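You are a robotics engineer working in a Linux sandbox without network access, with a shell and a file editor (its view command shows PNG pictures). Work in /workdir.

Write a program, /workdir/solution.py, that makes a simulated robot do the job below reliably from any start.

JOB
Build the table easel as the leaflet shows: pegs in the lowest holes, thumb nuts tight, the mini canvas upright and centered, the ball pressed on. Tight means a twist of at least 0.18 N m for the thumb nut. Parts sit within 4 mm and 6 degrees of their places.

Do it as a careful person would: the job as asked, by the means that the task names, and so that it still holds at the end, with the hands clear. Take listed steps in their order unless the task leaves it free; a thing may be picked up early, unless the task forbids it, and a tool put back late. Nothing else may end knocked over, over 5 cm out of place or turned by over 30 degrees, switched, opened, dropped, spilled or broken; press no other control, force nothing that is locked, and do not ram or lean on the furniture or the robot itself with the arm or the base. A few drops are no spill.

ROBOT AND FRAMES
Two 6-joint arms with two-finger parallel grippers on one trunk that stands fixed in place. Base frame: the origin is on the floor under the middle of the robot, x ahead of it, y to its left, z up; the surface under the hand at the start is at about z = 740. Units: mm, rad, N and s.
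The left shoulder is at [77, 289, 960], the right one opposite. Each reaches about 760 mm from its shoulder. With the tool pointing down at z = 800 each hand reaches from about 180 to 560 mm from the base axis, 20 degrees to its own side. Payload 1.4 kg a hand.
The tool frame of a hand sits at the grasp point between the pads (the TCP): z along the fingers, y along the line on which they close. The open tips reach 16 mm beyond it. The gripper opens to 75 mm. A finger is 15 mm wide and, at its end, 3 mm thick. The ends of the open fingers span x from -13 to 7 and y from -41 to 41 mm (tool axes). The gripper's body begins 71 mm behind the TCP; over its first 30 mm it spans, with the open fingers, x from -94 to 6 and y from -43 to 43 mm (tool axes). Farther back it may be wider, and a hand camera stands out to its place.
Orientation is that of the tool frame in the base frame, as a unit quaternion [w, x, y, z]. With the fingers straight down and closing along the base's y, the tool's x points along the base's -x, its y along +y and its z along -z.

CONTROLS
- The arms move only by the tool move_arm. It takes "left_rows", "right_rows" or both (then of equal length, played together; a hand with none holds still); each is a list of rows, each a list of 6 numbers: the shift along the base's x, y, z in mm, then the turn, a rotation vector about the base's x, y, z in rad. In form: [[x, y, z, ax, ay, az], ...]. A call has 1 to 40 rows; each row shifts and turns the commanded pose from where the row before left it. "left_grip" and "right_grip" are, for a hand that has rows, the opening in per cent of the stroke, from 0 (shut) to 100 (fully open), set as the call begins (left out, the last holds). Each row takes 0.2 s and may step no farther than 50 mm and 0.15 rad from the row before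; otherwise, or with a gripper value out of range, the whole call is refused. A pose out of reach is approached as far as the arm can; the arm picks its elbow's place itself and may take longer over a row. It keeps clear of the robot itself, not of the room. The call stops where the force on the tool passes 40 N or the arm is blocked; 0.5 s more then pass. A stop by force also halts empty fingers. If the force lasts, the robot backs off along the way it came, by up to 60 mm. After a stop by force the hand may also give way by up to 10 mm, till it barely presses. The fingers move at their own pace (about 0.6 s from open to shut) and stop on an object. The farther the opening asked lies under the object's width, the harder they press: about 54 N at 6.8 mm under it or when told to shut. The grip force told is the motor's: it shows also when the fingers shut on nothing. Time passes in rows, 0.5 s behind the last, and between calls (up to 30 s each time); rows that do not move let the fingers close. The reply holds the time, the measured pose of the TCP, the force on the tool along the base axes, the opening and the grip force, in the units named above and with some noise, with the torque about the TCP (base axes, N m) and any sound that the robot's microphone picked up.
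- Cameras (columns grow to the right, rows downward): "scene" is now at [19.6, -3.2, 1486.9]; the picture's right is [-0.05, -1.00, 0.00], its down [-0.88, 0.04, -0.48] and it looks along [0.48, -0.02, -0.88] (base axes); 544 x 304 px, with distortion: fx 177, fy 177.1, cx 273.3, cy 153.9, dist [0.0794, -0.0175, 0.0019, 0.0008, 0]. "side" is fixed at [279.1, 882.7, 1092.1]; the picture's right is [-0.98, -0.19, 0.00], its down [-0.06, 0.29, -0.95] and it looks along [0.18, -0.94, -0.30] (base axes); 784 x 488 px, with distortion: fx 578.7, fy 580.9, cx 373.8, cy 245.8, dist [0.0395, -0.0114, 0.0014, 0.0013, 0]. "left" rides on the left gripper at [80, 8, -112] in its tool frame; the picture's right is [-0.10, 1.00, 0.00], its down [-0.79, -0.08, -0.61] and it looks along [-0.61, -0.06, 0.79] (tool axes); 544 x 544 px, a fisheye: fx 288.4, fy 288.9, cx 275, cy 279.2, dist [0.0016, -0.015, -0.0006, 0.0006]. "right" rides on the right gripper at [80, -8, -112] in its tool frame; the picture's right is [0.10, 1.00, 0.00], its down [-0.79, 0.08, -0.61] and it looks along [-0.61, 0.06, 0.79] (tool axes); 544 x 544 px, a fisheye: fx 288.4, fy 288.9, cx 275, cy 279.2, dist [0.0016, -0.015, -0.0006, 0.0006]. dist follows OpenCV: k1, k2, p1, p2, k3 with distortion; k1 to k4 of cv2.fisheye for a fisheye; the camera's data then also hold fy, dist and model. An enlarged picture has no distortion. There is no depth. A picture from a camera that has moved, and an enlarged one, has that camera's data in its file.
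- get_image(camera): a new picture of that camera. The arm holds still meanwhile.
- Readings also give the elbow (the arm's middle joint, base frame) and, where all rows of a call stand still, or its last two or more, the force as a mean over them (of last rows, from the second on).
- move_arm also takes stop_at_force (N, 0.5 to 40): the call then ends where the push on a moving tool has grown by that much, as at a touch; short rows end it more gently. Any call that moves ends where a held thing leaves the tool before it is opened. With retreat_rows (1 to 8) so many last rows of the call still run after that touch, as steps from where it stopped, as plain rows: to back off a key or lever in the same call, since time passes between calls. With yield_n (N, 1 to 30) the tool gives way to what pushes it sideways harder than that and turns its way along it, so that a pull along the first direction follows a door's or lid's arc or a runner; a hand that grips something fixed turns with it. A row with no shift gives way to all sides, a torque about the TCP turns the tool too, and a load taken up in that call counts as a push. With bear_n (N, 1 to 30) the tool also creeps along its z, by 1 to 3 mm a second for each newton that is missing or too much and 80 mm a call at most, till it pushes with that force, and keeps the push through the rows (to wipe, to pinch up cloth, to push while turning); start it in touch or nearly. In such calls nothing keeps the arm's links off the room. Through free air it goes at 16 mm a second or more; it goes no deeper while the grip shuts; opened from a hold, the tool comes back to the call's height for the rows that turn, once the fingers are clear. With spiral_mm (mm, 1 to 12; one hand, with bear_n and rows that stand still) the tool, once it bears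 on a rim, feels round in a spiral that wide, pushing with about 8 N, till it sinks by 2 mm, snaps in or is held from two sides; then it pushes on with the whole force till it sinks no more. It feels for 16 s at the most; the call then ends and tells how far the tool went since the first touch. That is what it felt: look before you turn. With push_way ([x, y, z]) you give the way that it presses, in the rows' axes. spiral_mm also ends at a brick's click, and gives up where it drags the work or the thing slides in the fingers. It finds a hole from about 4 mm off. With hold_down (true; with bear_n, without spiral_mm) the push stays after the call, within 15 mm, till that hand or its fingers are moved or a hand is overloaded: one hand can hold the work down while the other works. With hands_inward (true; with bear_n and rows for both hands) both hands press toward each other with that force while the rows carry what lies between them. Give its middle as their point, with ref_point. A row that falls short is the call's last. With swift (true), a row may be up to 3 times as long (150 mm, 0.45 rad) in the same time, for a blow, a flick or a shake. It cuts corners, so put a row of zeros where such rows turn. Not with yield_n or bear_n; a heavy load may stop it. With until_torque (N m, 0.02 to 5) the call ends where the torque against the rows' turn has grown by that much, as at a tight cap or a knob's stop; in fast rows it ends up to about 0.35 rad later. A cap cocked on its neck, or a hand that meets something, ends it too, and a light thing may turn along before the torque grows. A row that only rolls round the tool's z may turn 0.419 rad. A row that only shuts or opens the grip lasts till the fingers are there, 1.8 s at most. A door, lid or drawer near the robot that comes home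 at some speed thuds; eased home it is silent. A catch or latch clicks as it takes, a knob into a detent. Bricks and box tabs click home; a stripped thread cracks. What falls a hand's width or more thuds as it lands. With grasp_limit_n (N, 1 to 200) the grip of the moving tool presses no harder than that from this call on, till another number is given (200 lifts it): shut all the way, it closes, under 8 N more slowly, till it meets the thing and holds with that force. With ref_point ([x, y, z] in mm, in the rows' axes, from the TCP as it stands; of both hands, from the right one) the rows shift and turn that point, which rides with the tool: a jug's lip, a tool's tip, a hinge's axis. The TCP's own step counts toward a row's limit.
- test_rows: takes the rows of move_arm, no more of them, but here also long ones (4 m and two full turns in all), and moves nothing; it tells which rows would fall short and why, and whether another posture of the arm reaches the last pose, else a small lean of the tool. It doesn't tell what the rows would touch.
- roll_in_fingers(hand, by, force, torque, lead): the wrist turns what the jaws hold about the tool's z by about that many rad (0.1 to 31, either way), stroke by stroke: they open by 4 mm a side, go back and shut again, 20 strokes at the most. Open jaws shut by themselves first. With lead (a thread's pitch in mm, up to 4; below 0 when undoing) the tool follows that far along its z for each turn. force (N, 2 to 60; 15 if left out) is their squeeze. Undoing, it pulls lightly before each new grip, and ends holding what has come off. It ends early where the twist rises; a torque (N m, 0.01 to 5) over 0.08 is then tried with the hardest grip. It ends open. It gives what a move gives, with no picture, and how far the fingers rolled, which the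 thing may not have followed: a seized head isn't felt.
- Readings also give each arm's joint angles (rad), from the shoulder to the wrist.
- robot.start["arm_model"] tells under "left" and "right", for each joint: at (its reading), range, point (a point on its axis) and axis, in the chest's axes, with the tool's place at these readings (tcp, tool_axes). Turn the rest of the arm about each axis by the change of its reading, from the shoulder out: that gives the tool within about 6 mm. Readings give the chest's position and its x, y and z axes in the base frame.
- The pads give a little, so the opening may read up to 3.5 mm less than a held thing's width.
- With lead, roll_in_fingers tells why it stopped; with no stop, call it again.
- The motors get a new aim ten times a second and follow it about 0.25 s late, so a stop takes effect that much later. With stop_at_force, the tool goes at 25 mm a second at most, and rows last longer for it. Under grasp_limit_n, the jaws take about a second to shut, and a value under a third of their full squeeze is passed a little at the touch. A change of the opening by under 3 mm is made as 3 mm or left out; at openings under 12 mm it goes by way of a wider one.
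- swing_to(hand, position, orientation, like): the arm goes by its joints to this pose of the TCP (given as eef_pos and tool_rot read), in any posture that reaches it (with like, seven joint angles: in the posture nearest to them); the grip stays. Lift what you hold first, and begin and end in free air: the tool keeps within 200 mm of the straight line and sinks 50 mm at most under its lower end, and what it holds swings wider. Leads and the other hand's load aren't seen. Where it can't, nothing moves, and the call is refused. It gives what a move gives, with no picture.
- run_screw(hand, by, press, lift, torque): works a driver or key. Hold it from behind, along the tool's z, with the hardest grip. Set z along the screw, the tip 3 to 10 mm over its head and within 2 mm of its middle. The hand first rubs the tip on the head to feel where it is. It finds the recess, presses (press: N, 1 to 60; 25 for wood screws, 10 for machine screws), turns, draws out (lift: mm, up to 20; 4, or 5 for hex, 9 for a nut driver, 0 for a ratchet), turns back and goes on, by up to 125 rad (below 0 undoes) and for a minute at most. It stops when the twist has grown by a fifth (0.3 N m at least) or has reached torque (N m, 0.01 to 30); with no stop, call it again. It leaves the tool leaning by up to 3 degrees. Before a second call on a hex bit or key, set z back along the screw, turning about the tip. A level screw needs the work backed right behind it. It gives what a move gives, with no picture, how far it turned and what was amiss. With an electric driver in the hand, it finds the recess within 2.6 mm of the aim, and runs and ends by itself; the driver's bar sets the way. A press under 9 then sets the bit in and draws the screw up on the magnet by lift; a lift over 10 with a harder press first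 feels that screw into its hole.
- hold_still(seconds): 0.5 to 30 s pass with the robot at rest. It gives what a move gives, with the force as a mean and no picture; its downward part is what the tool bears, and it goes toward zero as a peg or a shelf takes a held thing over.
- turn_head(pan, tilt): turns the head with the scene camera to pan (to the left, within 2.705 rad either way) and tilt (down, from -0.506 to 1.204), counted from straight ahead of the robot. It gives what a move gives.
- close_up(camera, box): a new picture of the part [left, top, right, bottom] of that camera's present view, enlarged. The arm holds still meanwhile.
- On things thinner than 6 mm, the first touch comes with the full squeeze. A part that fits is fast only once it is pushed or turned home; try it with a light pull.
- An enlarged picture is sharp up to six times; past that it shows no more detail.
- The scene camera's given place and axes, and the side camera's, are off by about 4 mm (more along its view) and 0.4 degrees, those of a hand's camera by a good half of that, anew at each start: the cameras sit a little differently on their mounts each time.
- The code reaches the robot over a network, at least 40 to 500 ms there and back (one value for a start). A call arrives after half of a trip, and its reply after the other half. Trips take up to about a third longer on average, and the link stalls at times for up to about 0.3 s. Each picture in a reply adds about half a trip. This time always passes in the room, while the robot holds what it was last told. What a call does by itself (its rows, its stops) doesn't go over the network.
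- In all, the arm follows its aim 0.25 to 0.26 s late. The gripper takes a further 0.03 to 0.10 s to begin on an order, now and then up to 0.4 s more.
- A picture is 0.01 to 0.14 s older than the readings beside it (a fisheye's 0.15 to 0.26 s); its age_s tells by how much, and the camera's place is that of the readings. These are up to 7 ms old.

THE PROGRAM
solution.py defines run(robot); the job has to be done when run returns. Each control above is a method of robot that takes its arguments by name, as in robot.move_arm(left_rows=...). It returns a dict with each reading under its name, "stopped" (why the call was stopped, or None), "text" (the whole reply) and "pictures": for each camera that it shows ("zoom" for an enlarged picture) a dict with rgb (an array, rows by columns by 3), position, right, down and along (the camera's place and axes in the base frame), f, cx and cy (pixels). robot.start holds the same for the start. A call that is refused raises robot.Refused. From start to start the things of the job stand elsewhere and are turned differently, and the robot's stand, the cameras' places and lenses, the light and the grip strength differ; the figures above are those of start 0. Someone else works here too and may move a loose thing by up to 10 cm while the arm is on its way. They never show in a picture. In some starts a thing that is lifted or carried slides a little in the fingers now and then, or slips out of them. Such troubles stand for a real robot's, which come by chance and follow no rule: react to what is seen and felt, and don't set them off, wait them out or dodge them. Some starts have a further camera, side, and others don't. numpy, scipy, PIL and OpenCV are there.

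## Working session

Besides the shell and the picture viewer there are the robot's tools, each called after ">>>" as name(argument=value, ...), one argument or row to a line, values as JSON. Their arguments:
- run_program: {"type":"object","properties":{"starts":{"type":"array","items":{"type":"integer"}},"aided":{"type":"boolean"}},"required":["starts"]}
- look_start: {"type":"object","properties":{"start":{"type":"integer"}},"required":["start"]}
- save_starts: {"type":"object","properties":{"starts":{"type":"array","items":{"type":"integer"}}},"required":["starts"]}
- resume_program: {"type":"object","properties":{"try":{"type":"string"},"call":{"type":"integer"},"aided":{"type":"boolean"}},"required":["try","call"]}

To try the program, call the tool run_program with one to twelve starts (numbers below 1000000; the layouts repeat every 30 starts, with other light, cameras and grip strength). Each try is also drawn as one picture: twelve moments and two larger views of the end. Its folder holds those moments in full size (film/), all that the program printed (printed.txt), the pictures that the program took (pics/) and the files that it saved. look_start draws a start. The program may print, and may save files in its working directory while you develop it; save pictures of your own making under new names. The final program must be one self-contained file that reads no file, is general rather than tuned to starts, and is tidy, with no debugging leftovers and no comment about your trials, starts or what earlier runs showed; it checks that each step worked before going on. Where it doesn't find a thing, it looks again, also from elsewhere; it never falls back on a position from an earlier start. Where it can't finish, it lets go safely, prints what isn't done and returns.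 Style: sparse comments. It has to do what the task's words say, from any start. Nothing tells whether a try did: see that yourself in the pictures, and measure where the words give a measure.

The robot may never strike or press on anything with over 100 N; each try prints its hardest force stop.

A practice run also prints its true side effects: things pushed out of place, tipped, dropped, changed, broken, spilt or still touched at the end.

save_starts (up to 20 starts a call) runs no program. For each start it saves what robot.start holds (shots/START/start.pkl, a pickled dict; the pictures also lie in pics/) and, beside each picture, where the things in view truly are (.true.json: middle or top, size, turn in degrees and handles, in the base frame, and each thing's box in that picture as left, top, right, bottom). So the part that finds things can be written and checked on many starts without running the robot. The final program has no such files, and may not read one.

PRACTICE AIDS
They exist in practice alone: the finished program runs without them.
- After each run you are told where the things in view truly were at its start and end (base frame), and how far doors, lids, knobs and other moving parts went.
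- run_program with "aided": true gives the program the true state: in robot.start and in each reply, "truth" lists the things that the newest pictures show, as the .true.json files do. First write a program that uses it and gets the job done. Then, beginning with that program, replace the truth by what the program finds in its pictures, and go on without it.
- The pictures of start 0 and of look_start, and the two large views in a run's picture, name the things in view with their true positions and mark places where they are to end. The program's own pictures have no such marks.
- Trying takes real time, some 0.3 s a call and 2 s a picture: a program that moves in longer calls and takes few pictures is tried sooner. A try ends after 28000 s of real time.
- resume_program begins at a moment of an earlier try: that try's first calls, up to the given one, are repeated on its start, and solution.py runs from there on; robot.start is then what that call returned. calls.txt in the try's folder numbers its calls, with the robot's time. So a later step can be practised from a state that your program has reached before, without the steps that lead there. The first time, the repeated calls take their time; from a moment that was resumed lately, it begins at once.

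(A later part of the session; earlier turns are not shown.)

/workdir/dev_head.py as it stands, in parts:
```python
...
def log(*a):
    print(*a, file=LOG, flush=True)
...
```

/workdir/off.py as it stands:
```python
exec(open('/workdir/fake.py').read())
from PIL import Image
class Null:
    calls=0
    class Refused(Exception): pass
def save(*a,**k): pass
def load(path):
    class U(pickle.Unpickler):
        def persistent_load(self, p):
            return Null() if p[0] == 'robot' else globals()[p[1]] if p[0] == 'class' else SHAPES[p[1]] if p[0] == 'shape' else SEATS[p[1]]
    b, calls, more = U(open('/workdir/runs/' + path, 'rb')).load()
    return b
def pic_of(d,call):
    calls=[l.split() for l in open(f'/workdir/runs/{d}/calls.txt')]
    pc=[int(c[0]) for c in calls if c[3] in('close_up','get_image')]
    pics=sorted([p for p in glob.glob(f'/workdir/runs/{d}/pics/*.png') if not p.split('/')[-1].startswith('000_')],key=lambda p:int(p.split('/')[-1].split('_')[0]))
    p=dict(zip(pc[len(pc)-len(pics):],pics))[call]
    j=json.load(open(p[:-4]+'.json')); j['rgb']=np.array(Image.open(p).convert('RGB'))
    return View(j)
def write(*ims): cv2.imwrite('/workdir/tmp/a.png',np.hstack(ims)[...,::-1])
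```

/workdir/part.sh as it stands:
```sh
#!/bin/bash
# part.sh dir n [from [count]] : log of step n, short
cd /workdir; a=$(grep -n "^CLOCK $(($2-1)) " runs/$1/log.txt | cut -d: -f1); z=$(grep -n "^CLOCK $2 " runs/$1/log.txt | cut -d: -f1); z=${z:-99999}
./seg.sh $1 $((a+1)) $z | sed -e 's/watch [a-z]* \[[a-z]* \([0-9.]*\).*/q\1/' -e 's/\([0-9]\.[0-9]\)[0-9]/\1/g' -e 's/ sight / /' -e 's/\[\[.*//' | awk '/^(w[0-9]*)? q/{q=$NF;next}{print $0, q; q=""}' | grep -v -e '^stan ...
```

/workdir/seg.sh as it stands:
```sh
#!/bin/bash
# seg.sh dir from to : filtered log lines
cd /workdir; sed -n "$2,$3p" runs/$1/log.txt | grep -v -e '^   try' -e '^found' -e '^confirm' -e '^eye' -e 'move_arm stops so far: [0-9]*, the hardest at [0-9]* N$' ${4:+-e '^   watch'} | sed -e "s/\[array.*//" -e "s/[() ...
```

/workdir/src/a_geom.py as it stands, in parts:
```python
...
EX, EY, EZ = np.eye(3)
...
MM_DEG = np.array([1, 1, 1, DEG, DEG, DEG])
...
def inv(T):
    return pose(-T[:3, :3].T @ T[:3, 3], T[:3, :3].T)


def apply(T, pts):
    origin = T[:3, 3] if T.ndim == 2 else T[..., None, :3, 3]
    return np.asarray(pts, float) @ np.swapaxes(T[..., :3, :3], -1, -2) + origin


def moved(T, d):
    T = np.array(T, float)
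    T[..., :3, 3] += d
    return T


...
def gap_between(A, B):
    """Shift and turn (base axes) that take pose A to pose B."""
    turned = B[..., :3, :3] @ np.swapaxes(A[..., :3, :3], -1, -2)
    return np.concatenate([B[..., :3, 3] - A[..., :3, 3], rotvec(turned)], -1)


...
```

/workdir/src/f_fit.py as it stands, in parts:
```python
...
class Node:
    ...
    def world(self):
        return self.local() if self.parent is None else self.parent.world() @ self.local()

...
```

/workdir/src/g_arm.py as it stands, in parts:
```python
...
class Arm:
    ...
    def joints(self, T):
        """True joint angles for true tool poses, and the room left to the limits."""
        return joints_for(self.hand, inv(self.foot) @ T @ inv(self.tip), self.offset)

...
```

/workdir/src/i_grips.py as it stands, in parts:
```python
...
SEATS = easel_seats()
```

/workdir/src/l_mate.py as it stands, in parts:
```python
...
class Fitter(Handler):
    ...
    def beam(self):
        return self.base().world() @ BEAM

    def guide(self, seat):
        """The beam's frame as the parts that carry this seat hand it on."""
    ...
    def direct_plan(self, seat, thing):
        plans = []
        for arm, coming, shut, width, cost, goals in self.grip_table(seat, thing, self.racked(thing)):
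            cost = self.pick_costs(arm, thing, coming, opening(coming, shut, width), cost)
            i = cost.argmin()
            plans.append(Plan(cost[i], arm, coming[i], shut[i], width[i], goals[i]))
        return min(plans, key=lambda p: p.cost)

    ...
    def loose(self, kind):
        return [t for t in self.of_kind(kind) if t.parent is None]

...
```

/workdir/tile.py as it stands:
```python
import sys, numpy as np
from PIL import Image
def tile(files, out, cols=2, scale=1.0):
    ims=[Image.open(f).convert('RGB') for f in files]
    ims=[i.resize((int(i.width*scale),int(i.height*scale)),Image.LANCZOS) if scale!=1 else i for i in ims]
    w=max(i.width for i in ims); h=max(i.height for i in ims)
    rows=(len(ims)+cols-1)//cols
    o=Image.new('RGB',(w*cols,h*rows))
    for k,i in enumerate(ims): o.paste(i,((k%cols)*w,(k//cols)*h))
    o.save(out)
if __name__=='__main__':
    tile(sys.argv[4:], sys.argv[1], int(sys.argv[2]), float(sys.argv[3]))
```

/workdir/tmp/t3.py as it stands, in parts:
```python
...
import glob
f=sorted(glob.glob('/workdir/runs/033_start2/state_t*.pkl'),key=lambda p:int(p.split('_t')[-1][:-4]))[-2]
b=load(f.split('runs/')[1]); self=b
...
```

```bash
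cd /workdir && cat > t_q.py <<'EOF'
exec(open('/workdir/off.py').read())
b=load('036_start12/state_8.pkl'); s=SEATS[8]; th=b.loose('mast')[0]; p=b.direct_plan(s,th); arm=p.arm
print(p.cost,p.shut.round(2))
for P in s.poses:
  for h in (182,168): 
    T=b.guide(s)@moved(P,EZ*h)@p.shut; print(h, *arm.joints(T), (T@arm.lens.T)[:3,3])
for f in ('t586',):
    b=load(f'036_start12/state_{f}.pkl'); print(f,*[(a.q,a.q_read,gap_between(a.read,a.aim)/MM_DEG, a.bias/MM_DEG) for a in b.arms],sep='\n')
EOF
python t_q.py; ./seg.sh 036_start12 545 600 1 | cut -c1-140
```

```text
2.7184971681503294 [[ -0.     1.     0.     0.  ]
 [  0.26   0.     0.97 -13.01]
 [  0.97   0.    -0.26 188.49]
 [  0.     0.     0.     1.  ]]
182 [0.38 0.33 1.44 1.15 0.45 1.84] 0.2373469053471464 [ 359.48   63.7  1250.37]
168 [0.38 0.33 1.5  1.11 0.45 1.82] 0.2518699133157829 [ 360.21   66.05 1236.59]
182 [ 1.1   1.36  0.24  3.    2.3  -0.1 ] -1.52686868986439 [ 321.39 -128.7  1215.66]
168 [ 1.1   1.38  0.24  2.98  2.3  -0.1 ] -1.5053978658012048 [ 322.11 -126.36 1201.88]
t586
(array([0.31, 0.55, 1.39, 1.47, 0.16, 1.34]), array([0.3 , 0.53, 1.38, 1.54, 0.14, 1.33]), array([0., 0., 0., 0., 0., 0.]), array([-1.45, -5.81, -5.32,  1.32, -0.29, -0.31]))
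(array([0.05, 0.26, 2.  , 0.33, 0.46, 0.22]), array([0.06, 0.25, 1.99, 0.35, 0.43, 0.24]), array([ 0.3 ,  0.86, -0.79,  0.08,  0.01,  0.05]), array([ 0.43,  6.23,  2.35, -0.62,  0.08,  0.01]))
 # 566 move_arm left hand out of reach approached as far as the arm can: row 1 row 1: joint 4 at its end 1 is at the shoulder; short by 5.0 
w75 sight [ -0.46 6.15 165.67 -0.17 0.38 1.26] at 164.4 [ 2. 0.7 -0.3]
 # 569 move_arm left hand out of reach approached as far as the arm can: row 1 row 1: joint 4 at its end 1 is at the shoulder; short by 4.0 
w76 sight [ 0.16 5.91 165.66 -0.2 0.36 1.12] at 164.4 [-2.1 -0.3 -1.6]
w77 sight [ 0.14 5.83 165.59 -0.26 0.35 1.17] at 164.4 [-2.1 -0.3 -1.6]
 # 574 move_arm left hand out of reach approached as far as the arm can: row 1 row 1: joint 4 at its end 1 is at the shoulder; short by 3.0 
w78 sight [ 0.45 5.96 165.64 -0.22 0.42 1.18] at 164.4 [-2.1 -0.4 -1. ]
 # 577 move_arm left hand out of reach approached as far as the arm can: row 1 row 1: joint 4 at its end 1 is at the shoulder; short by 3.0 
w79 sight [ 0.61 5.26 165.34 -0.19 0.28 1.45] at 164.4 [-1.1 -0.3 -0.4]
 # 581 move_arm left hand out of reach approached as far as the arm can: row 2 row 2: joint 4 at its end 1 is at the shoulder; short by 4.0 
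w80 sight [ 0.35 5.1 161.44 -0.05 0.4 1.58] at 164.4 [-2.2 -0.1 -0.7]
 # 584 move_arm stopped in row 14 left hand: the force on the tool changed by as much as was asked; the commanded pose now lies on the rows 
w81 sight [ 0.1 11.56 156.93 6.1 -1.49 1.2 ] at 69.0 [4.5 1.2 1.4]
TROUBLE the mast sticks on its way 
SAVED t586 call 586
hold mast 0.81 [-0.2 3.54 1.5 -1.8 0.12 -1.13] 20.9
put None [-2.31 -0.33 3.58] [-0.12 0.22 1.36 0.03 0.17 0.09]
stand 0.9311092465226131
DIRECT mast left 2.27 [[0.0 -1.0 0.0 0.0] [-0.13 0.0 0.99 -12.65] [-0.99 -0.0 -0.13 186.66]]
look mast 0.98 [1.43 1.08 1.41] [ 0.58 -0. -1.28 0. 0.13 -0. ] [-0.12 0.02 0.49 -0.01 -0.04 -0. ]
look mast 0.99 [1.45] [-0.03 0. 0.08 0. 0.01 -0. ] [ 0.03 -0.01 -0.05 -0.01 -0.03 -0. ]
at grip [-0.67 -0.15 0.9 -0.15 -0.25 0.11] None [-0.51 -0.62 1.25]
shut 20.9 22 [-2.29 -0.03 0.93]
hold mast 0.98 [-0.01 0.56 0.7 -0.7 0.25 -0.05] 20.9
line up [0.]
hold mast 0.89 [ 0.03 0.17 -2.12 0.36 -0.08 0.04] 20.9
w82 sight [ 1.28 -2.22 180.05 0.29 0.01 0.3 ] at 164.4 [-1.22 0.18 -1.35]
SAVED 8h call 618
w83 sight [ -0.09 0.13 169.53 0.07 -0.08 -0.24] at 164.4 [-2.7 0.9 -1.1]
w84 sight [ 0.27 0.56 159.39 0.4 -0.16 -0.27] at 164.4 [ 2.4 -0.1 0.6]
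```

```bash
cd /workdir && for d in runs/036_*; do echo "$d $(grep ^CLOCK $d/log.txt | awk '$2>=3{printf "%s:%s%s ", $2, $8, $9}' | sed 's/,/ /g' | sed -E 's/\[(-?[0-9]+) (-?[0-9]+) (-?[0-9]+)\]/\2,/g' )"; done; grep -h VERDICT runs/036_*/log.txt
```

```text
runs/036_start0 3:-2,0, 4:-3,-1, 5:-1,-1, 6:-3,-1, 7:-3,-1, 8:-3,-1, 9:-3,-2, 10:-3,-2, 11:-3,-2, 12:-4,-2, 13:-4,-2, 14:-4,-2, 15:-4,-2, 
runs/036_start1 3:-1,-1, 4:-1,-2, 5:-1,-1, 6:0,-1, 7:-2,-1, 8:-2,-1, 9:-2,-1, 10:-2,-1, 
runs/036_start10 3:0,-1, 4:-1,-1, 5:0,-1, 6:-1,-2, 7:-2,-2, 8:-1,-2, 9:-2,-2, 10:-2,-2, 11:-2,-2, 12:-2,-2, 13:-2,-2, 14:-2,-2, 15:-2,-2, 
runs/036_start11 3:1,0, 4:-1,-1, 5:0,-1, 6:-1,-1, 7:-1,-1, 8:-1,-1, 9:-1,-1, 10:0,-1, 11:0,-1, 12:0,-1, 13:0,-1, 14:0,-1, 15:0,-1, 
runs/036_start12 3:-1,0, 4:-1,-1, 5:-1,-1, 6:-1,-1, 7:-1,-2, 8:-1,-1, 9:-1,-1, 10:-2,-1, 11:-1,-1, 12:-2,-1, 13:-2,-1, 14:-2,-1, 15:-2,-1, 
runs/036_start13 3:-1,-1, 4:-2,-1, 5:-2,-1, 6:-1,0, 7:-2,0, 8:-2,0, 9:-3,-1, 10:-3,-1, 11:-2,0, 12:-2,0, 13:-2,0, 14:-2,0, 15:-2,0, 
runs/036_start2 3:-1,-1, 4:-2,-2, 5:-1,0, 6:-1,0, 7:-1,-1, 8:-2,-1, 9:-2,-1, 10:-2,-1, 11:-2,-1, 12:-2,-1, 13:-2,-1, 14:-2,-1, 15:-2,-1, 
runs/036_start3 3:0,0, 4:-1,-1, 5:-1,0, 6:-1,0, 
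runs/036_start4 3:-1,0, 4:-2,-1, 5:-1,0, 6:-1,-1, 7:-1,-1, 8:-1,-1, 9:-1,-1, 10:-1,-1, 11:-1,-1, 12:-1,-1, 13:-1,-1, 14:-1,-1, 15:-1,-1, 
runs/036_start6 3:-1,0, 4:-1,-1, 5:-1,-1, 6:-2,-2, 7:-1,-2, 8:-1,-2, 9:-1,-2, 10:-1,-2, 11:-1,-2, 12:-1,-2, 13:-1,-2, 14:-1,-2, 15:-1,-2, 
runs/036_start8 3:0,0, 4:-1,-1, 5:-1,-1, 6:-1,-1, 7:-1,-1, 8:-1,-1, 9:-1,-1, 10:-1,-1, 
runs/036_start9 3:0,0, 4:-1,-1, 5:-1,0, 6:-1,-1, 7:-1,-1, 8:-1,-1, 9:-1,-2, 10:-1,-2, 11:-1,-2, 12:-1,-2, 13:-1,-2, 14:-1,-2, 15:-1,-2, 
VERDICT upright[0,0,0] upright[0,1,0] peg[-1,-4,-1] peg[0,-2,0] ledge[1,0,-1] rail[0,2,1] nut[0,1,1] nut[0,1,1] mast[0,3,0] canvas[-1,3,-1] clamp[0,4,-1] ball[1,4,-2]
VERDICT upright[0,1,0] upright[0,1,0] peg[0,-2,0] peg[0,-1,0] ledge[0,0,-1] rail[0,3,0] nut[1,3,0] nut[0,2,0] mast[0,3,0] canvas[-1,3,-1] clamp[1,5,-1] ball[-120,-317,-325]
VERDICT upright[1,0,0] upright[0,1,0] peg[0,-2,0] peg[0,-2,0] ledge[0,0,-1] rail[-1,2,1] nut[0,1,0] nut[0,2,0] mast[0,3,0] canvas[-3,3,-1] clamp[-1,4,-1] ball[0,5,-2]
VERDICT upright[1,2,0] upright[0,0,0] peg[0,0,0] peg[0,-1,0] ledge[0,0,-1] rail[1,2,1] nut[0,2,0] nut[1,1,0] mast[1,2,0] canvas[0,3,-1] clamp[1,3,-1] ball[1,5,-2]
VERDICT upright[0,0,0] upright[0,1,0] peg[0,-2,0] peg[-1,-1,0] ledge[-1,0,-1] rail[0,3,0] nut[0,2,0] nut[0,3,0] mast[0,2,0] canvas[1,3,-1] clamp[-1,5,-1] ball[-2,6,-1]
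VERDICT upright[0,1,0] upright[0,1,0] peg[0,-2,0] peg[0,0,0] ledge[0,1,-1] rail[-1,2,1] nut[1,1,1] nut[0,1,1] mast[0,2,0] canvas[-1,3,-1] clamp[-1,4,-1] ball[-2,5,-2]
VERDICT upright[0,1,0] upright[1,1,0] peg[0,-2,0] peg[0,-1,0] ledge[0,0,-1] rail[0,2,1] nut[0,1,1] nut[0,1,1] mast[1,3,0] canvas[-1,3,-1] clamp[0,4,-1] ball[1,4,-2]
VERDICT upright[0,0,0] upright[0,0,0] peg[-1,-1,0] peg[0,-1,0] ledge[-1,0,-1] rail[0,2,1] nut[-1,1,1] nut[0,1,1] mast[0,2,0] canvas[-1,2,-1] clamp[0,2,-1] ball[-1,3,-1]
VERDICT upright[1,0,0] upright[0,1,0] peg[1,-1,0] peg[0,-2,0] ledge[1,0,-1] rail[0,2,1] nut[1,1,1] nut[0,1,1] mast[1,2,0] canvas[1,2,-1] clamp[1,4,-1] ball[1,5,-2]
VERDICT upright[0,1,0] upright[1,0,0] peg[1,-1,0] peg[0,-1,0] ledge[0,1,-1] rail[0,3,1] nut[0,2,0] nut[1,2,0] mast[0,2,0] canvas[1,3,-1] clamp[0,4,-1] ball[-83,236,-978]
VERDICT upright[0,1,0] upright[0,2,0] peg[1,-1,0] peg[0,-2,-1] ledge[0,0,-1] rail[0,3,0] nut[0,2,0] nut[0,2,0] mast[0,3,0] canvas[0,3,-1] clamp[0,5,-1] ball[0,6,-1]
```

View /workdir/runs/036_start9/film.png

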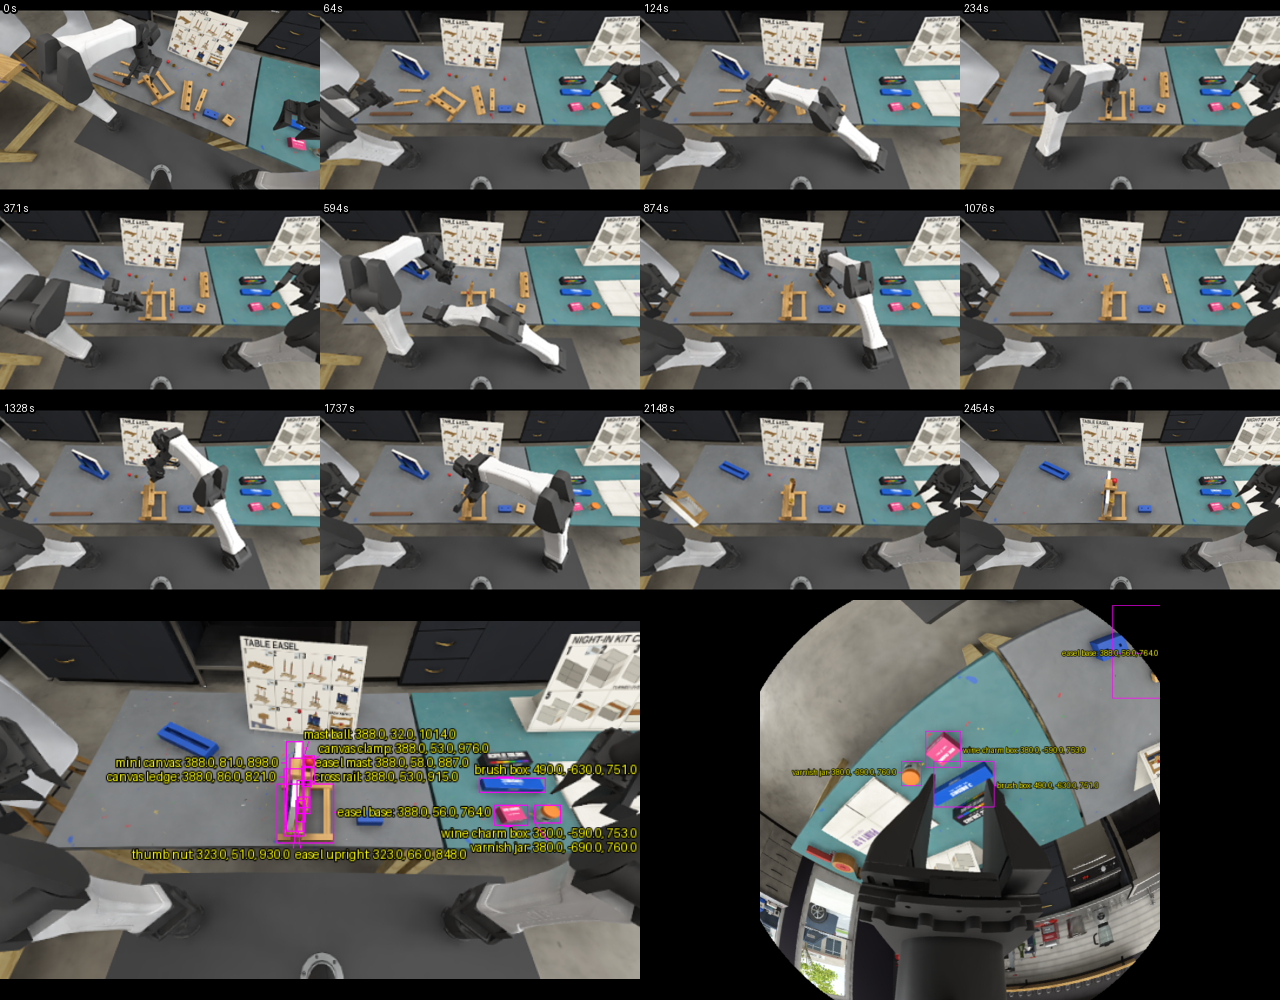

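```bash
cd /workdir; cat runs/036_start9/printed.txt | head; python - <<'EOF'
import json,glob
f=sorted(glob.glob('/workdir/shots/0/pics/*.true.json'))[1]
j=json.load(open(f)); print(f, str(j)[:900])
EOF
```

```text
/workdir/shots/0/pics/000_right.true.json {'time_s': 0.0, 'things': [{'name': 'easel base', 'centre': [558.0, 5.0, 764.0], 'size': [210.0, 175.0, 48.0], 'yaw': 171.0, 'tilt': 0, 'foot_top_z': [740.0, 788.0], 'box': [276, 258, 415, 374]}, {'name': 'easel upright', 'centre': [430.0, 271.0, 748.0], 'size': [16.0, 16.0, 176.0], 'yaw': 2.0, 'tilt': 90, 'foot_top_z': [740.0, 756.0], 'box': [455, 269, 519, 288]}, {'name': 'ledge peg', 'centre': [523.0, -274.0, 747.0], 'size': [14.0, 14.0, 38.0], 'yaw': -21.0, 'tilt': 90, 'foot_top_z': [740.0, 754.0]}, {'name': 'easel upright', 'centre': [465.0, 286.0, 748.0], 'size': [16.0, 16.0, 176.0], 'yaw': 0.0, 'tilt': 90, 'foot_top_z': [740.0, 756.0], 'box': [453, 284, 514, 304]}, {'name': 'ledge peg', 'centre': [379.0, -59.0, 747.0], 'size': [14.0, 14.0, 38.0], 'yaw': 47.0, 'tilt': 90, 'foot_top_z': [740.0, 754.0], 'box': [317, 214, 345, 235]}, {'name': 'canvas ledge', 'centre': [422.0, -468.0, 
```

```bash
cd /workdir && ./part.sh 036_start9 5 1 34; echo ------; ./part.sh 036_start11 5 1 30; echo ------; ./part.sh 036_start6 6 1 26
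```

```text
DIRECT rail right 0.8  
look rail 0.9 [1.4] [ 1.2 0.1 0. 0. 0. -0.0] [-0.0 0. 0.0 -0.0 0.1 0. ] 
look rail 0.9 [1.4] [ 0.2 -0.0 0. 0. 0. -0.1 ] [-0.1 -0.0 -0.2 -0.0 0.0 0. ] 
at grip [ 0.5 -0.0 1.9 0.0 -0.3 0.0] None [-1.7 -0.9 0.9] 
shut 28.1 29 [-3.1 -2.2 0.9] 
hold rail 0.9 [ 0.5 0.1 -1.7 0.2 -0.4 0.0] 28.1 
line up [0.] 
hold rail 0.9 [-0.0 0. -0.1 0.2 0.0 -0.0] 28.1 
w32 [-0.2 -4.4 48.6 1.6 -0.0 0.5] at 27.59999999999994 [-3.1 -3.0 -2.1 ] q0.9
SAVED 5h call 319 
w33 [-1.4 1.7 31.4 0.9 -0.0 -0.1] at 27.59999999999994 [2.9 2. 0.5] q0.9
w34 [ 0.3 0.1 30.3 0.4 -0.2 0.0] at 27.59999999999994 [3.2 2.7 1. ] q0.9
w35 [ 0.9 -0.7 28.5 -1.1 -0.4 0.4] at 27.59999999999994 [3. 0.3 7.1] q0.9
STIR 
w36 [ 1.0 -1.3 28.7 -1.6 -1.0 0.3] at 27.59999999999994 [ 1.3 -0.2 9.3] q0.9
MISS 
w37 [ 2.0 -2.4 30.7 0.8 1. -0.9] at 27.59999999999994 [-5.6 -5.7 -2.5] q0.9
w38 [-0.1 0.3 31.0 0.3 0.1 -0.1 ] at 27.59999999999994 [-1.3 -0.9 0. ] q0.9
w39 [ 0.0 0.6 28.5 -1.0 -0.5 0.2] at 27.59999999999994 [3.5 1.8 6.4] q0.9
STIR 
w40 [-0.1 -0.7 28.7 -1.3 -1.1 0.0] at 27.59999999999994 [ 1.9 -0.1 8.8] q0.9
MISS 
w41 [ 2.7 -0.9 29.7 0.9 0.6 -0.2] at 27.59999999999994 [4.4 3.3 1.8] q0.9
w42 [-0.2 -2.0 31.6 -0.0 0.6 0.0] at 27.59999999999994 [-1.2 -1.5 -0.8] q0.9
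w43 [-0.4 -0.6 30.7 0.1 0.3 -0.1] at 27.59999999999994 [-3.1 -1.2 -2. ] q0.9
w44 [ 0.2 -0.9 28.6 -1.4 -0.0 -0.1] at 27.59999999999994 [-1. -0.6 5.5] q0.9
STIR 
w45 [ 0.1 -2.4 28.7 -1.5 -0.2 0.1] at 27.59999999999994 [ 2.3 0.3 10.9] q0.9
MISS 
w46 [ 0.9 -0.4 29. 1.2 -0.2 0.0] at 27.59999999999994 [2.6 3.7 1.8] q0.9
w47 [ 0.1 0.6 29.2 0.2 0.1 0.0] at 27.59999999999994 [3.4 3.4 1.5] q0.9
w48 [ 0.9 0.3 28.6 -0.9 -0.3 -0.0] at 27.59999999999994 [4.5 2.6 6.5] q0.9
STIR 
w49 [ 0.9 -0.5 28.6 -0.9 -0.2 0.1] at 27.59999999999994 [2.1 0.4 7.9] q0.9
------
DIRECT rail right 0.5  
look rail 0.9 [1.4] [-0.3 -0.1 0. 0. 0. -0.0] [ 0.0 0.0 1.0 -0.0 -0.0 0. ] 
look rail 0.9 [1.5] [0.3 0.2 0. 0. 0. 0.1] [ 0.1 -0.0 0.0 -0. -0.0 0. ] 
at grip [-2.0 -1.5 -0.4 -0.3 0.4 -0.1] None [-1.7 0.1 1.2] 
shut 28.1 29 [-1.0 0.2 0.3] 
hold rail 0.9 [ 1.7 -0.1 0.4 -0.2 -0.1 0.0] 28.1 
line up [0.] 
hold rail 0.8 [-0.0 -0.0 -0.0 0.0 -0.0 -0.0] 28.1 
w33 [-0.1 -3.1 47.3 0.7 -0.5 -0.0] at 27.59999999999994 [-0.8 -0.9 -1.2] q0.9
SAVED 5h call 324 
w34 [-0.5 0.7 33.1 -0.4 -0.0 -0.2] at 27.59999999999994 [-0.3 -1.1 -1.2] q0.9
w35 [-0.4 -0.2 30.6 0.0 0.0 0.0] at 27.59999999999994 [-1.1 -1.7 -0.6] q0.9
w36 [ 0.1 -0.2 28.3 -0.8 -0.8 0.0] at 27.59999999999994 [1.1 0.3 9.7] q0.9
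STIR 
w37 [ 0.2 -1.1 28.4 -1.4 -1.7 0.3] at 27.59999999999994 [ 1.5 -0.3 9.8] q0.9
MISS 
w38 [ 3.3 -1.3 31.6 1.2 1.7 -0.2] at 27.59999999999994 [ 0.3 -0.4 -0.7] q0.9
w39 [-0.0 0.2 29.5 0.3 0.5 -0.1] at 27.59999999999994 [0.1 0.1 0.6] q0.9
w40 [ 0.7 0.3 28.1 -0.7 0.0 -0.3 ] at 27.59999999999994 [1.8 0.7 8.9] q0.9
STIR 
w41 [ 0.4 -1.1 28.6 -1.5 0.4 -0.0] at 27.59999999999994 [-1.7 -2.0 8.6 ] q0.9
MISS 
w42 [-2.7 -2.7 30.6 1.2 -1.0 0.3] at 27.59999999999994 [-0.8 -0.6 -0.8] q0.9
w43 [-0.2 0.6 29.3 -0.1 -0.0 -0.0] at 27.59999999999994 [ 0.2 0.8 -0.3] q0.9
w44 [-0.5 -1.0 30.4 -0.2 0.1 0.1] at 27.59999999999994 [-1.9 -2.1 -1.7] q0.9
w45 [ 0.9 -0.2 28.3 -0.8 -0.7 -0.1] at 27.59999999999994 [2.9 0.9 7.9] q0.9
STIR 
w46 [ 1.0 -0.9 28.4 -1.0 -1.0 -0.1] at 27.59999999999994 [ 2.1 -0.0 10.2] q0.9
MISS 
w47 [ 2.0 -0.8 31.1 1.2 0.8 0.2] at 27.59999999999994 [-0.8 -0.6 0.9] q0.9
------
DIRECT nut left 4.0  
STAGED right 3.2 array[444.7 -39.7 740. ] 
look nut 0.9 [1.4] [2.9 0.5 0. 0. 0. 3.4] [-0.3 -0.1 -0.5 0.0 0.0 -0.0] 
look nut 0.9 [1.3] [-0.8 -2.3 0. 0. 0. -1.9] [ 0.1 0.7 -0.2 0.0 0.0 -0.0] 
at grip [ 1.4 -0.2 2.0 -0.0 0.0 0.4] None [-2.7 2.1 0.7] 
shut 24.6 26 [ 4.7 -3.3 1.1] 
hold nut 0.9 [-0.1 0.4 -0.2 0.0 -0.2 0.1] 24.6 
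line up [0.8] 
hold nut 0.9 [-0.0 0.0 0.0 -0.1 -0.0 0.1] 24.6 
w35 [-0.1 -1.5 31.7 0.3 0.4 -0.4] at 11.59999999999994 [0.0 0.0 0.5] q0.8
SAVED 6h call 342 
w36 [-0.8 -0.1 15.8 -0.1 0.1 -0.1] at 11.59999999999994 [-0.9 0.5 0.9] q0.9
w37 [-0.2 0.9 13.7 -0.1 -0.0 0.1] at 11.59999999999994 [-0.3 -0.2 0.4] q0.9
w38 [-0.4 0.0 12.1 0.2 -0.1 0.0] at 11.59999999999994 [ 3.4 -1.7 -0.8] q0.9
w39 [ 0.1 -0.2 9.6 0.0 -0.3 -0.2] at 11.59999999999994 [-0.6 -0.4 0. ] q0.9
STIR 
w40 [-0.0 -0.1 6. 0.1 -0.5 -0.3] at 11.59999999999994 [-1.1 1.4 -2.4] q0.9
 rivals [ 5.9 0. 3. 9. 12. ] [1.3 0.3 1.3 1.3 0.2] 
w41 seated [-0.1 -0.1 5.9 0.6 -0.6 0.0] q0.9
STROKE left 157.5 
w42 seated [ 0.2 -0.0 7.0 0.0 -0.4 0.4] q0.8
w43 seated [ 0.5 -0.0 6.8 0.1 -0.4 0.0] q0.8
 stroke False False 0.0 24.6 [-1.7 1.5 -0.2] 
 stroke False False 0.0 24.6 [-2.2 -0.2 -0.6] 
 stroke False False -0.0 24.6 [-2.6 -0.1 -0.1] 
w44 seated [ 0.5 -0.0 5.8 0.3 -0.1 0.0] q0.8
```

```bash
cd /workdir && cat > t_q.py <<'EOF'
exec(open('/workdir/off.py').read())
def tips(b):
    return np.array([apply(inv(b.beam())@b.seated[SEATS[i]].world(),(0,0,176))-(x,0,152) for i,x in enumerate((-65,65))])[:,:2].round(1).tolist()
for d in sorted(glob.glob('runs/036_*')):
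    out=[]
    for f in sorted(glob.glob(d+'/state_t*.pkl'))+[d+'/state_5h.pkl']:
        b=load(f[5:])
        if SEATS[4] in b.seated and SEATS[5] not in b.seated: out.append((f.split('_')[-1][:-4],tips(b)))
    L=open(d+'/log.txt').read(); seg=L[L.index('CLOCK 4'):L.index('CLOCK 5')]
    print(d[9:], seg.count('STIR'), seg.count('MISS'), *out)
EOF
python t_q.py; ./part.sh 036_start6 7 1 200 | grep -v stroke | head -40
```

```text
start0 0 0 ('5h', [[0.0, -0.6], [-0.0, -1.2]])
start1 1 1 ('t332', [[-0.7, -3.4], [-0.0, -3.3]]) ('5h', [[-0.1, -0.4], [-0.5, -2.3]])
start10 0 0 ('5h', [[-0.3, 2.3], [0.8, 0.8]])
start11 5 5 ('t407', [[-0.4, -0.6], [2.2, 0.0]]) ('5h', [[-0.0, 0.1], [0.3, -0.6]])
start12 1 1 ('5h', [[-0.5, -0.4], [0.7, 2.2]])
start13 1 1 ('5h', [[-1.3, 1.9], [0.6, 1.2]])
start2 5 4 ('5h', [[-0.3, 2.1], [1.4, 1.2]])
start3 1 1 ('5h', [[0.3, 0.7], [1.4, 1.2]])
start4 3 3 ('5h', [[-2.1, 0.5], [-1.1, 0.7]])
start6 0 0 ('5h', [[0.7, -0.7], [1.7, -0.0]])
start8 1 0 ('5h', [[-1.5, 1.7], [0.2, 1.1]])
start9 10 10 ('t394', [[-4.1, 1.5], [-2.0, 2.0]]) ('t519', [[-0.4, 2.0], [0.9, -0.7]]) ('5h', [[-1.2, 2.1], [1.2, 1.8]])
DIRECT nut left 1000.0  
STAGED left 3.6 array[443.6 -42.8 740. ] 
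look nut 0.8 [1.3] [ 4.1 -0.7 0. 0. 0. 2.7] [-0.3 -0.0 -0.4 0.0 0.0 -0.0] 
look nut 0.8 [1.3] [-1.1 -1.3 0. 0. 0. 2.0] [ 0.1 0.5 0.2 0.0 0.0 -0.0] 
at grip [ 0.5 -0.1 1.1 0.0 -0.1 -0.1] None [-1.6 1.4 0.7] 
shut 24.6 26 [ 1.4 -0.6 1.0] 
hold nut 0.7 [ 1.7 -0.7 -0.4 0.1 0. 0.0] 24.6 
hold nut 0.7 [ 0.1 0.0 -0.0 0.1 -0.3 0.1] 24.6 
put None [-1.3 1.4 1.9 ] [ 0.0 0.3 0.3 -0.1 0.3 0.1] 
DIRECT nut left 1.9  
look nut 0.8 [1.3] [ 0.2 -0.4 0. 0. 0. -2.9 ] [ 0.0 0.0 0.1 -0.0 0.0 -0. ] 
look nut 0.9 [1.4] [-0.0 0.0 0. 0. 0. -0.4] [-0.0 -0.0 -0.3 0.0 0.0 -0. ] 
at grip [ 0.4 -0.2 0.1 0.1 0.1 0.3] None [-3.1 3.5 0.8] 
shut 24.6 26 [ 0.3 -0.3 1.4] 
hold nut 0.9 [-0.2 0.2 -0.8 -0.0 -0.7 -0.0] 24.6 
line up [0.5] 
hold nut 0.8 [-0.1 0.0 0.1 0.0 0.0 0. ] 24.6 
w50 [-0.4 -0.5 30.4 0.5 -0.6 -0.8] at 11.59999999999994 [-2.7 0.2 -0.8] q0.8
SAVED 7h call 439 
w51 [ 1.9 2.3 18.1 -1.1 0.6 -0.1] at 11.59999999999994 [-3.1 1.4 -1.2] q0.8
w52 [ 0.8 1.5 15.1 -0.5 0.7 -0.0] at 11.59999999999994 [-3.7 0.8 -2.1] q0.8
w53 [-0.4 -0.7 12.0 0.3 0.0 0.1] at 11.59999999999994 [ 0.3 0.4 -1. ] q0.8
w54 [-0.7 -0.7 11.2 0.3 -0.1 0.2] at 11.59999999999994 [ 4.2 -0.8 6.9] q0.8
STIR 
w55 [-0.7 -1.1 11.2 -0.7 -0.1 0.2] at 11.59999999999994 [2.1 0.1 7.9] q0.8
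MISS 
w56 [-0.5 -0.4 15.3 0.4 -0.1 -0.2] at 11.59999999999994 [0.8 0.4 0.2] q0.8
w57 [-0.2 0.3 13.4 0.0 -0.0 -0.1 ] at 11.59999999999994 [-2.4 -0.2 -1. ] q0.8
w58 [ 0.2 0.4 11.2 -0.0 -0.3 -0.1 ] at 11.59999999999994 [3.8 0.7 6.1] q0.8
STIR 
w59 [ 0.0 0.0 11.3 -0.8 0.0 -0.0] at 11.59999999999994 [1.2 0.4 6.2] q0.8
MISS 
w60 [ 0.2 -1.9 14.9 0.8 0.1 -0.2] at 11.59999999999994 [ 4. -0.1 0.7] q0.8
w61 [ 0.5 0.1 13.9 0.0 -0.1 -0.1] at 11.59999999999994 [ 2.4 -0.6 0.7] q0.8
w62 [ 1.1 0.1 11.3 -0.5 0.0 -0.2 ] at 11.59999999999994 [4.3 0.3 4.1] q0.8
STIR 
w63 [ 1.5 0.0 11.3 -0.6 0.1 0.2] at 11.59999999999994 [-0.1 0.4 4.6] q0.8
MISS 
w64 [ 1.8 -1.1 17.4 0.5 -0.0 0.1] at 11.59999999999994 [-0.8 -0.4 0.3] q0.8
w65 [-0.2 -0.4 12.6 0.5 0.0 0.1] at 11.59999999999994 [ 5.1 -0.2 1.1] q0.8
```

```bash
cd /workdir && python tile.py tmp/a.png 1 1.3 runs/036_start6/w057.jpg runs/036_start6/w058.jpg; for d in runs/036_*; do echo "$d $(awk '/^CLOCK/{printf "%s:%d/%d ", $2, s, m; s=0; m=0} /^STIR/{s++} /^MISS/{m++}' $d/log.txt | sed 's/[-0-9]*:0\/0 //g')"; done
```

```text
runs/036_start0 2:1/0 
runs/036_start1 3:1/0 5:1/1 9:1/0 
runs/036_start10 2:1/0 9:2/2 
runs/036_start11 4:1/1 5:5/5 9:1/0 
runs/036_start12 5:1/1 8:1/1 9:1/0 
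runs/036_start13 3:1/0 5:1/1 9:5/5 11:1/1 
runs/036_start2 2:1/0 3:1/0 4:1/0 5:5/4 9:1/1 
runs/036_start3 3:1/0 5:1/1 
runs/036_start4 1:1/1 5:3/3 
runs/036_start6 6:1/0 7:6/6 
runs/036_start8 5:1/0 
runs/036_start9 5:10/10 7:2/1 9:6/6 
```

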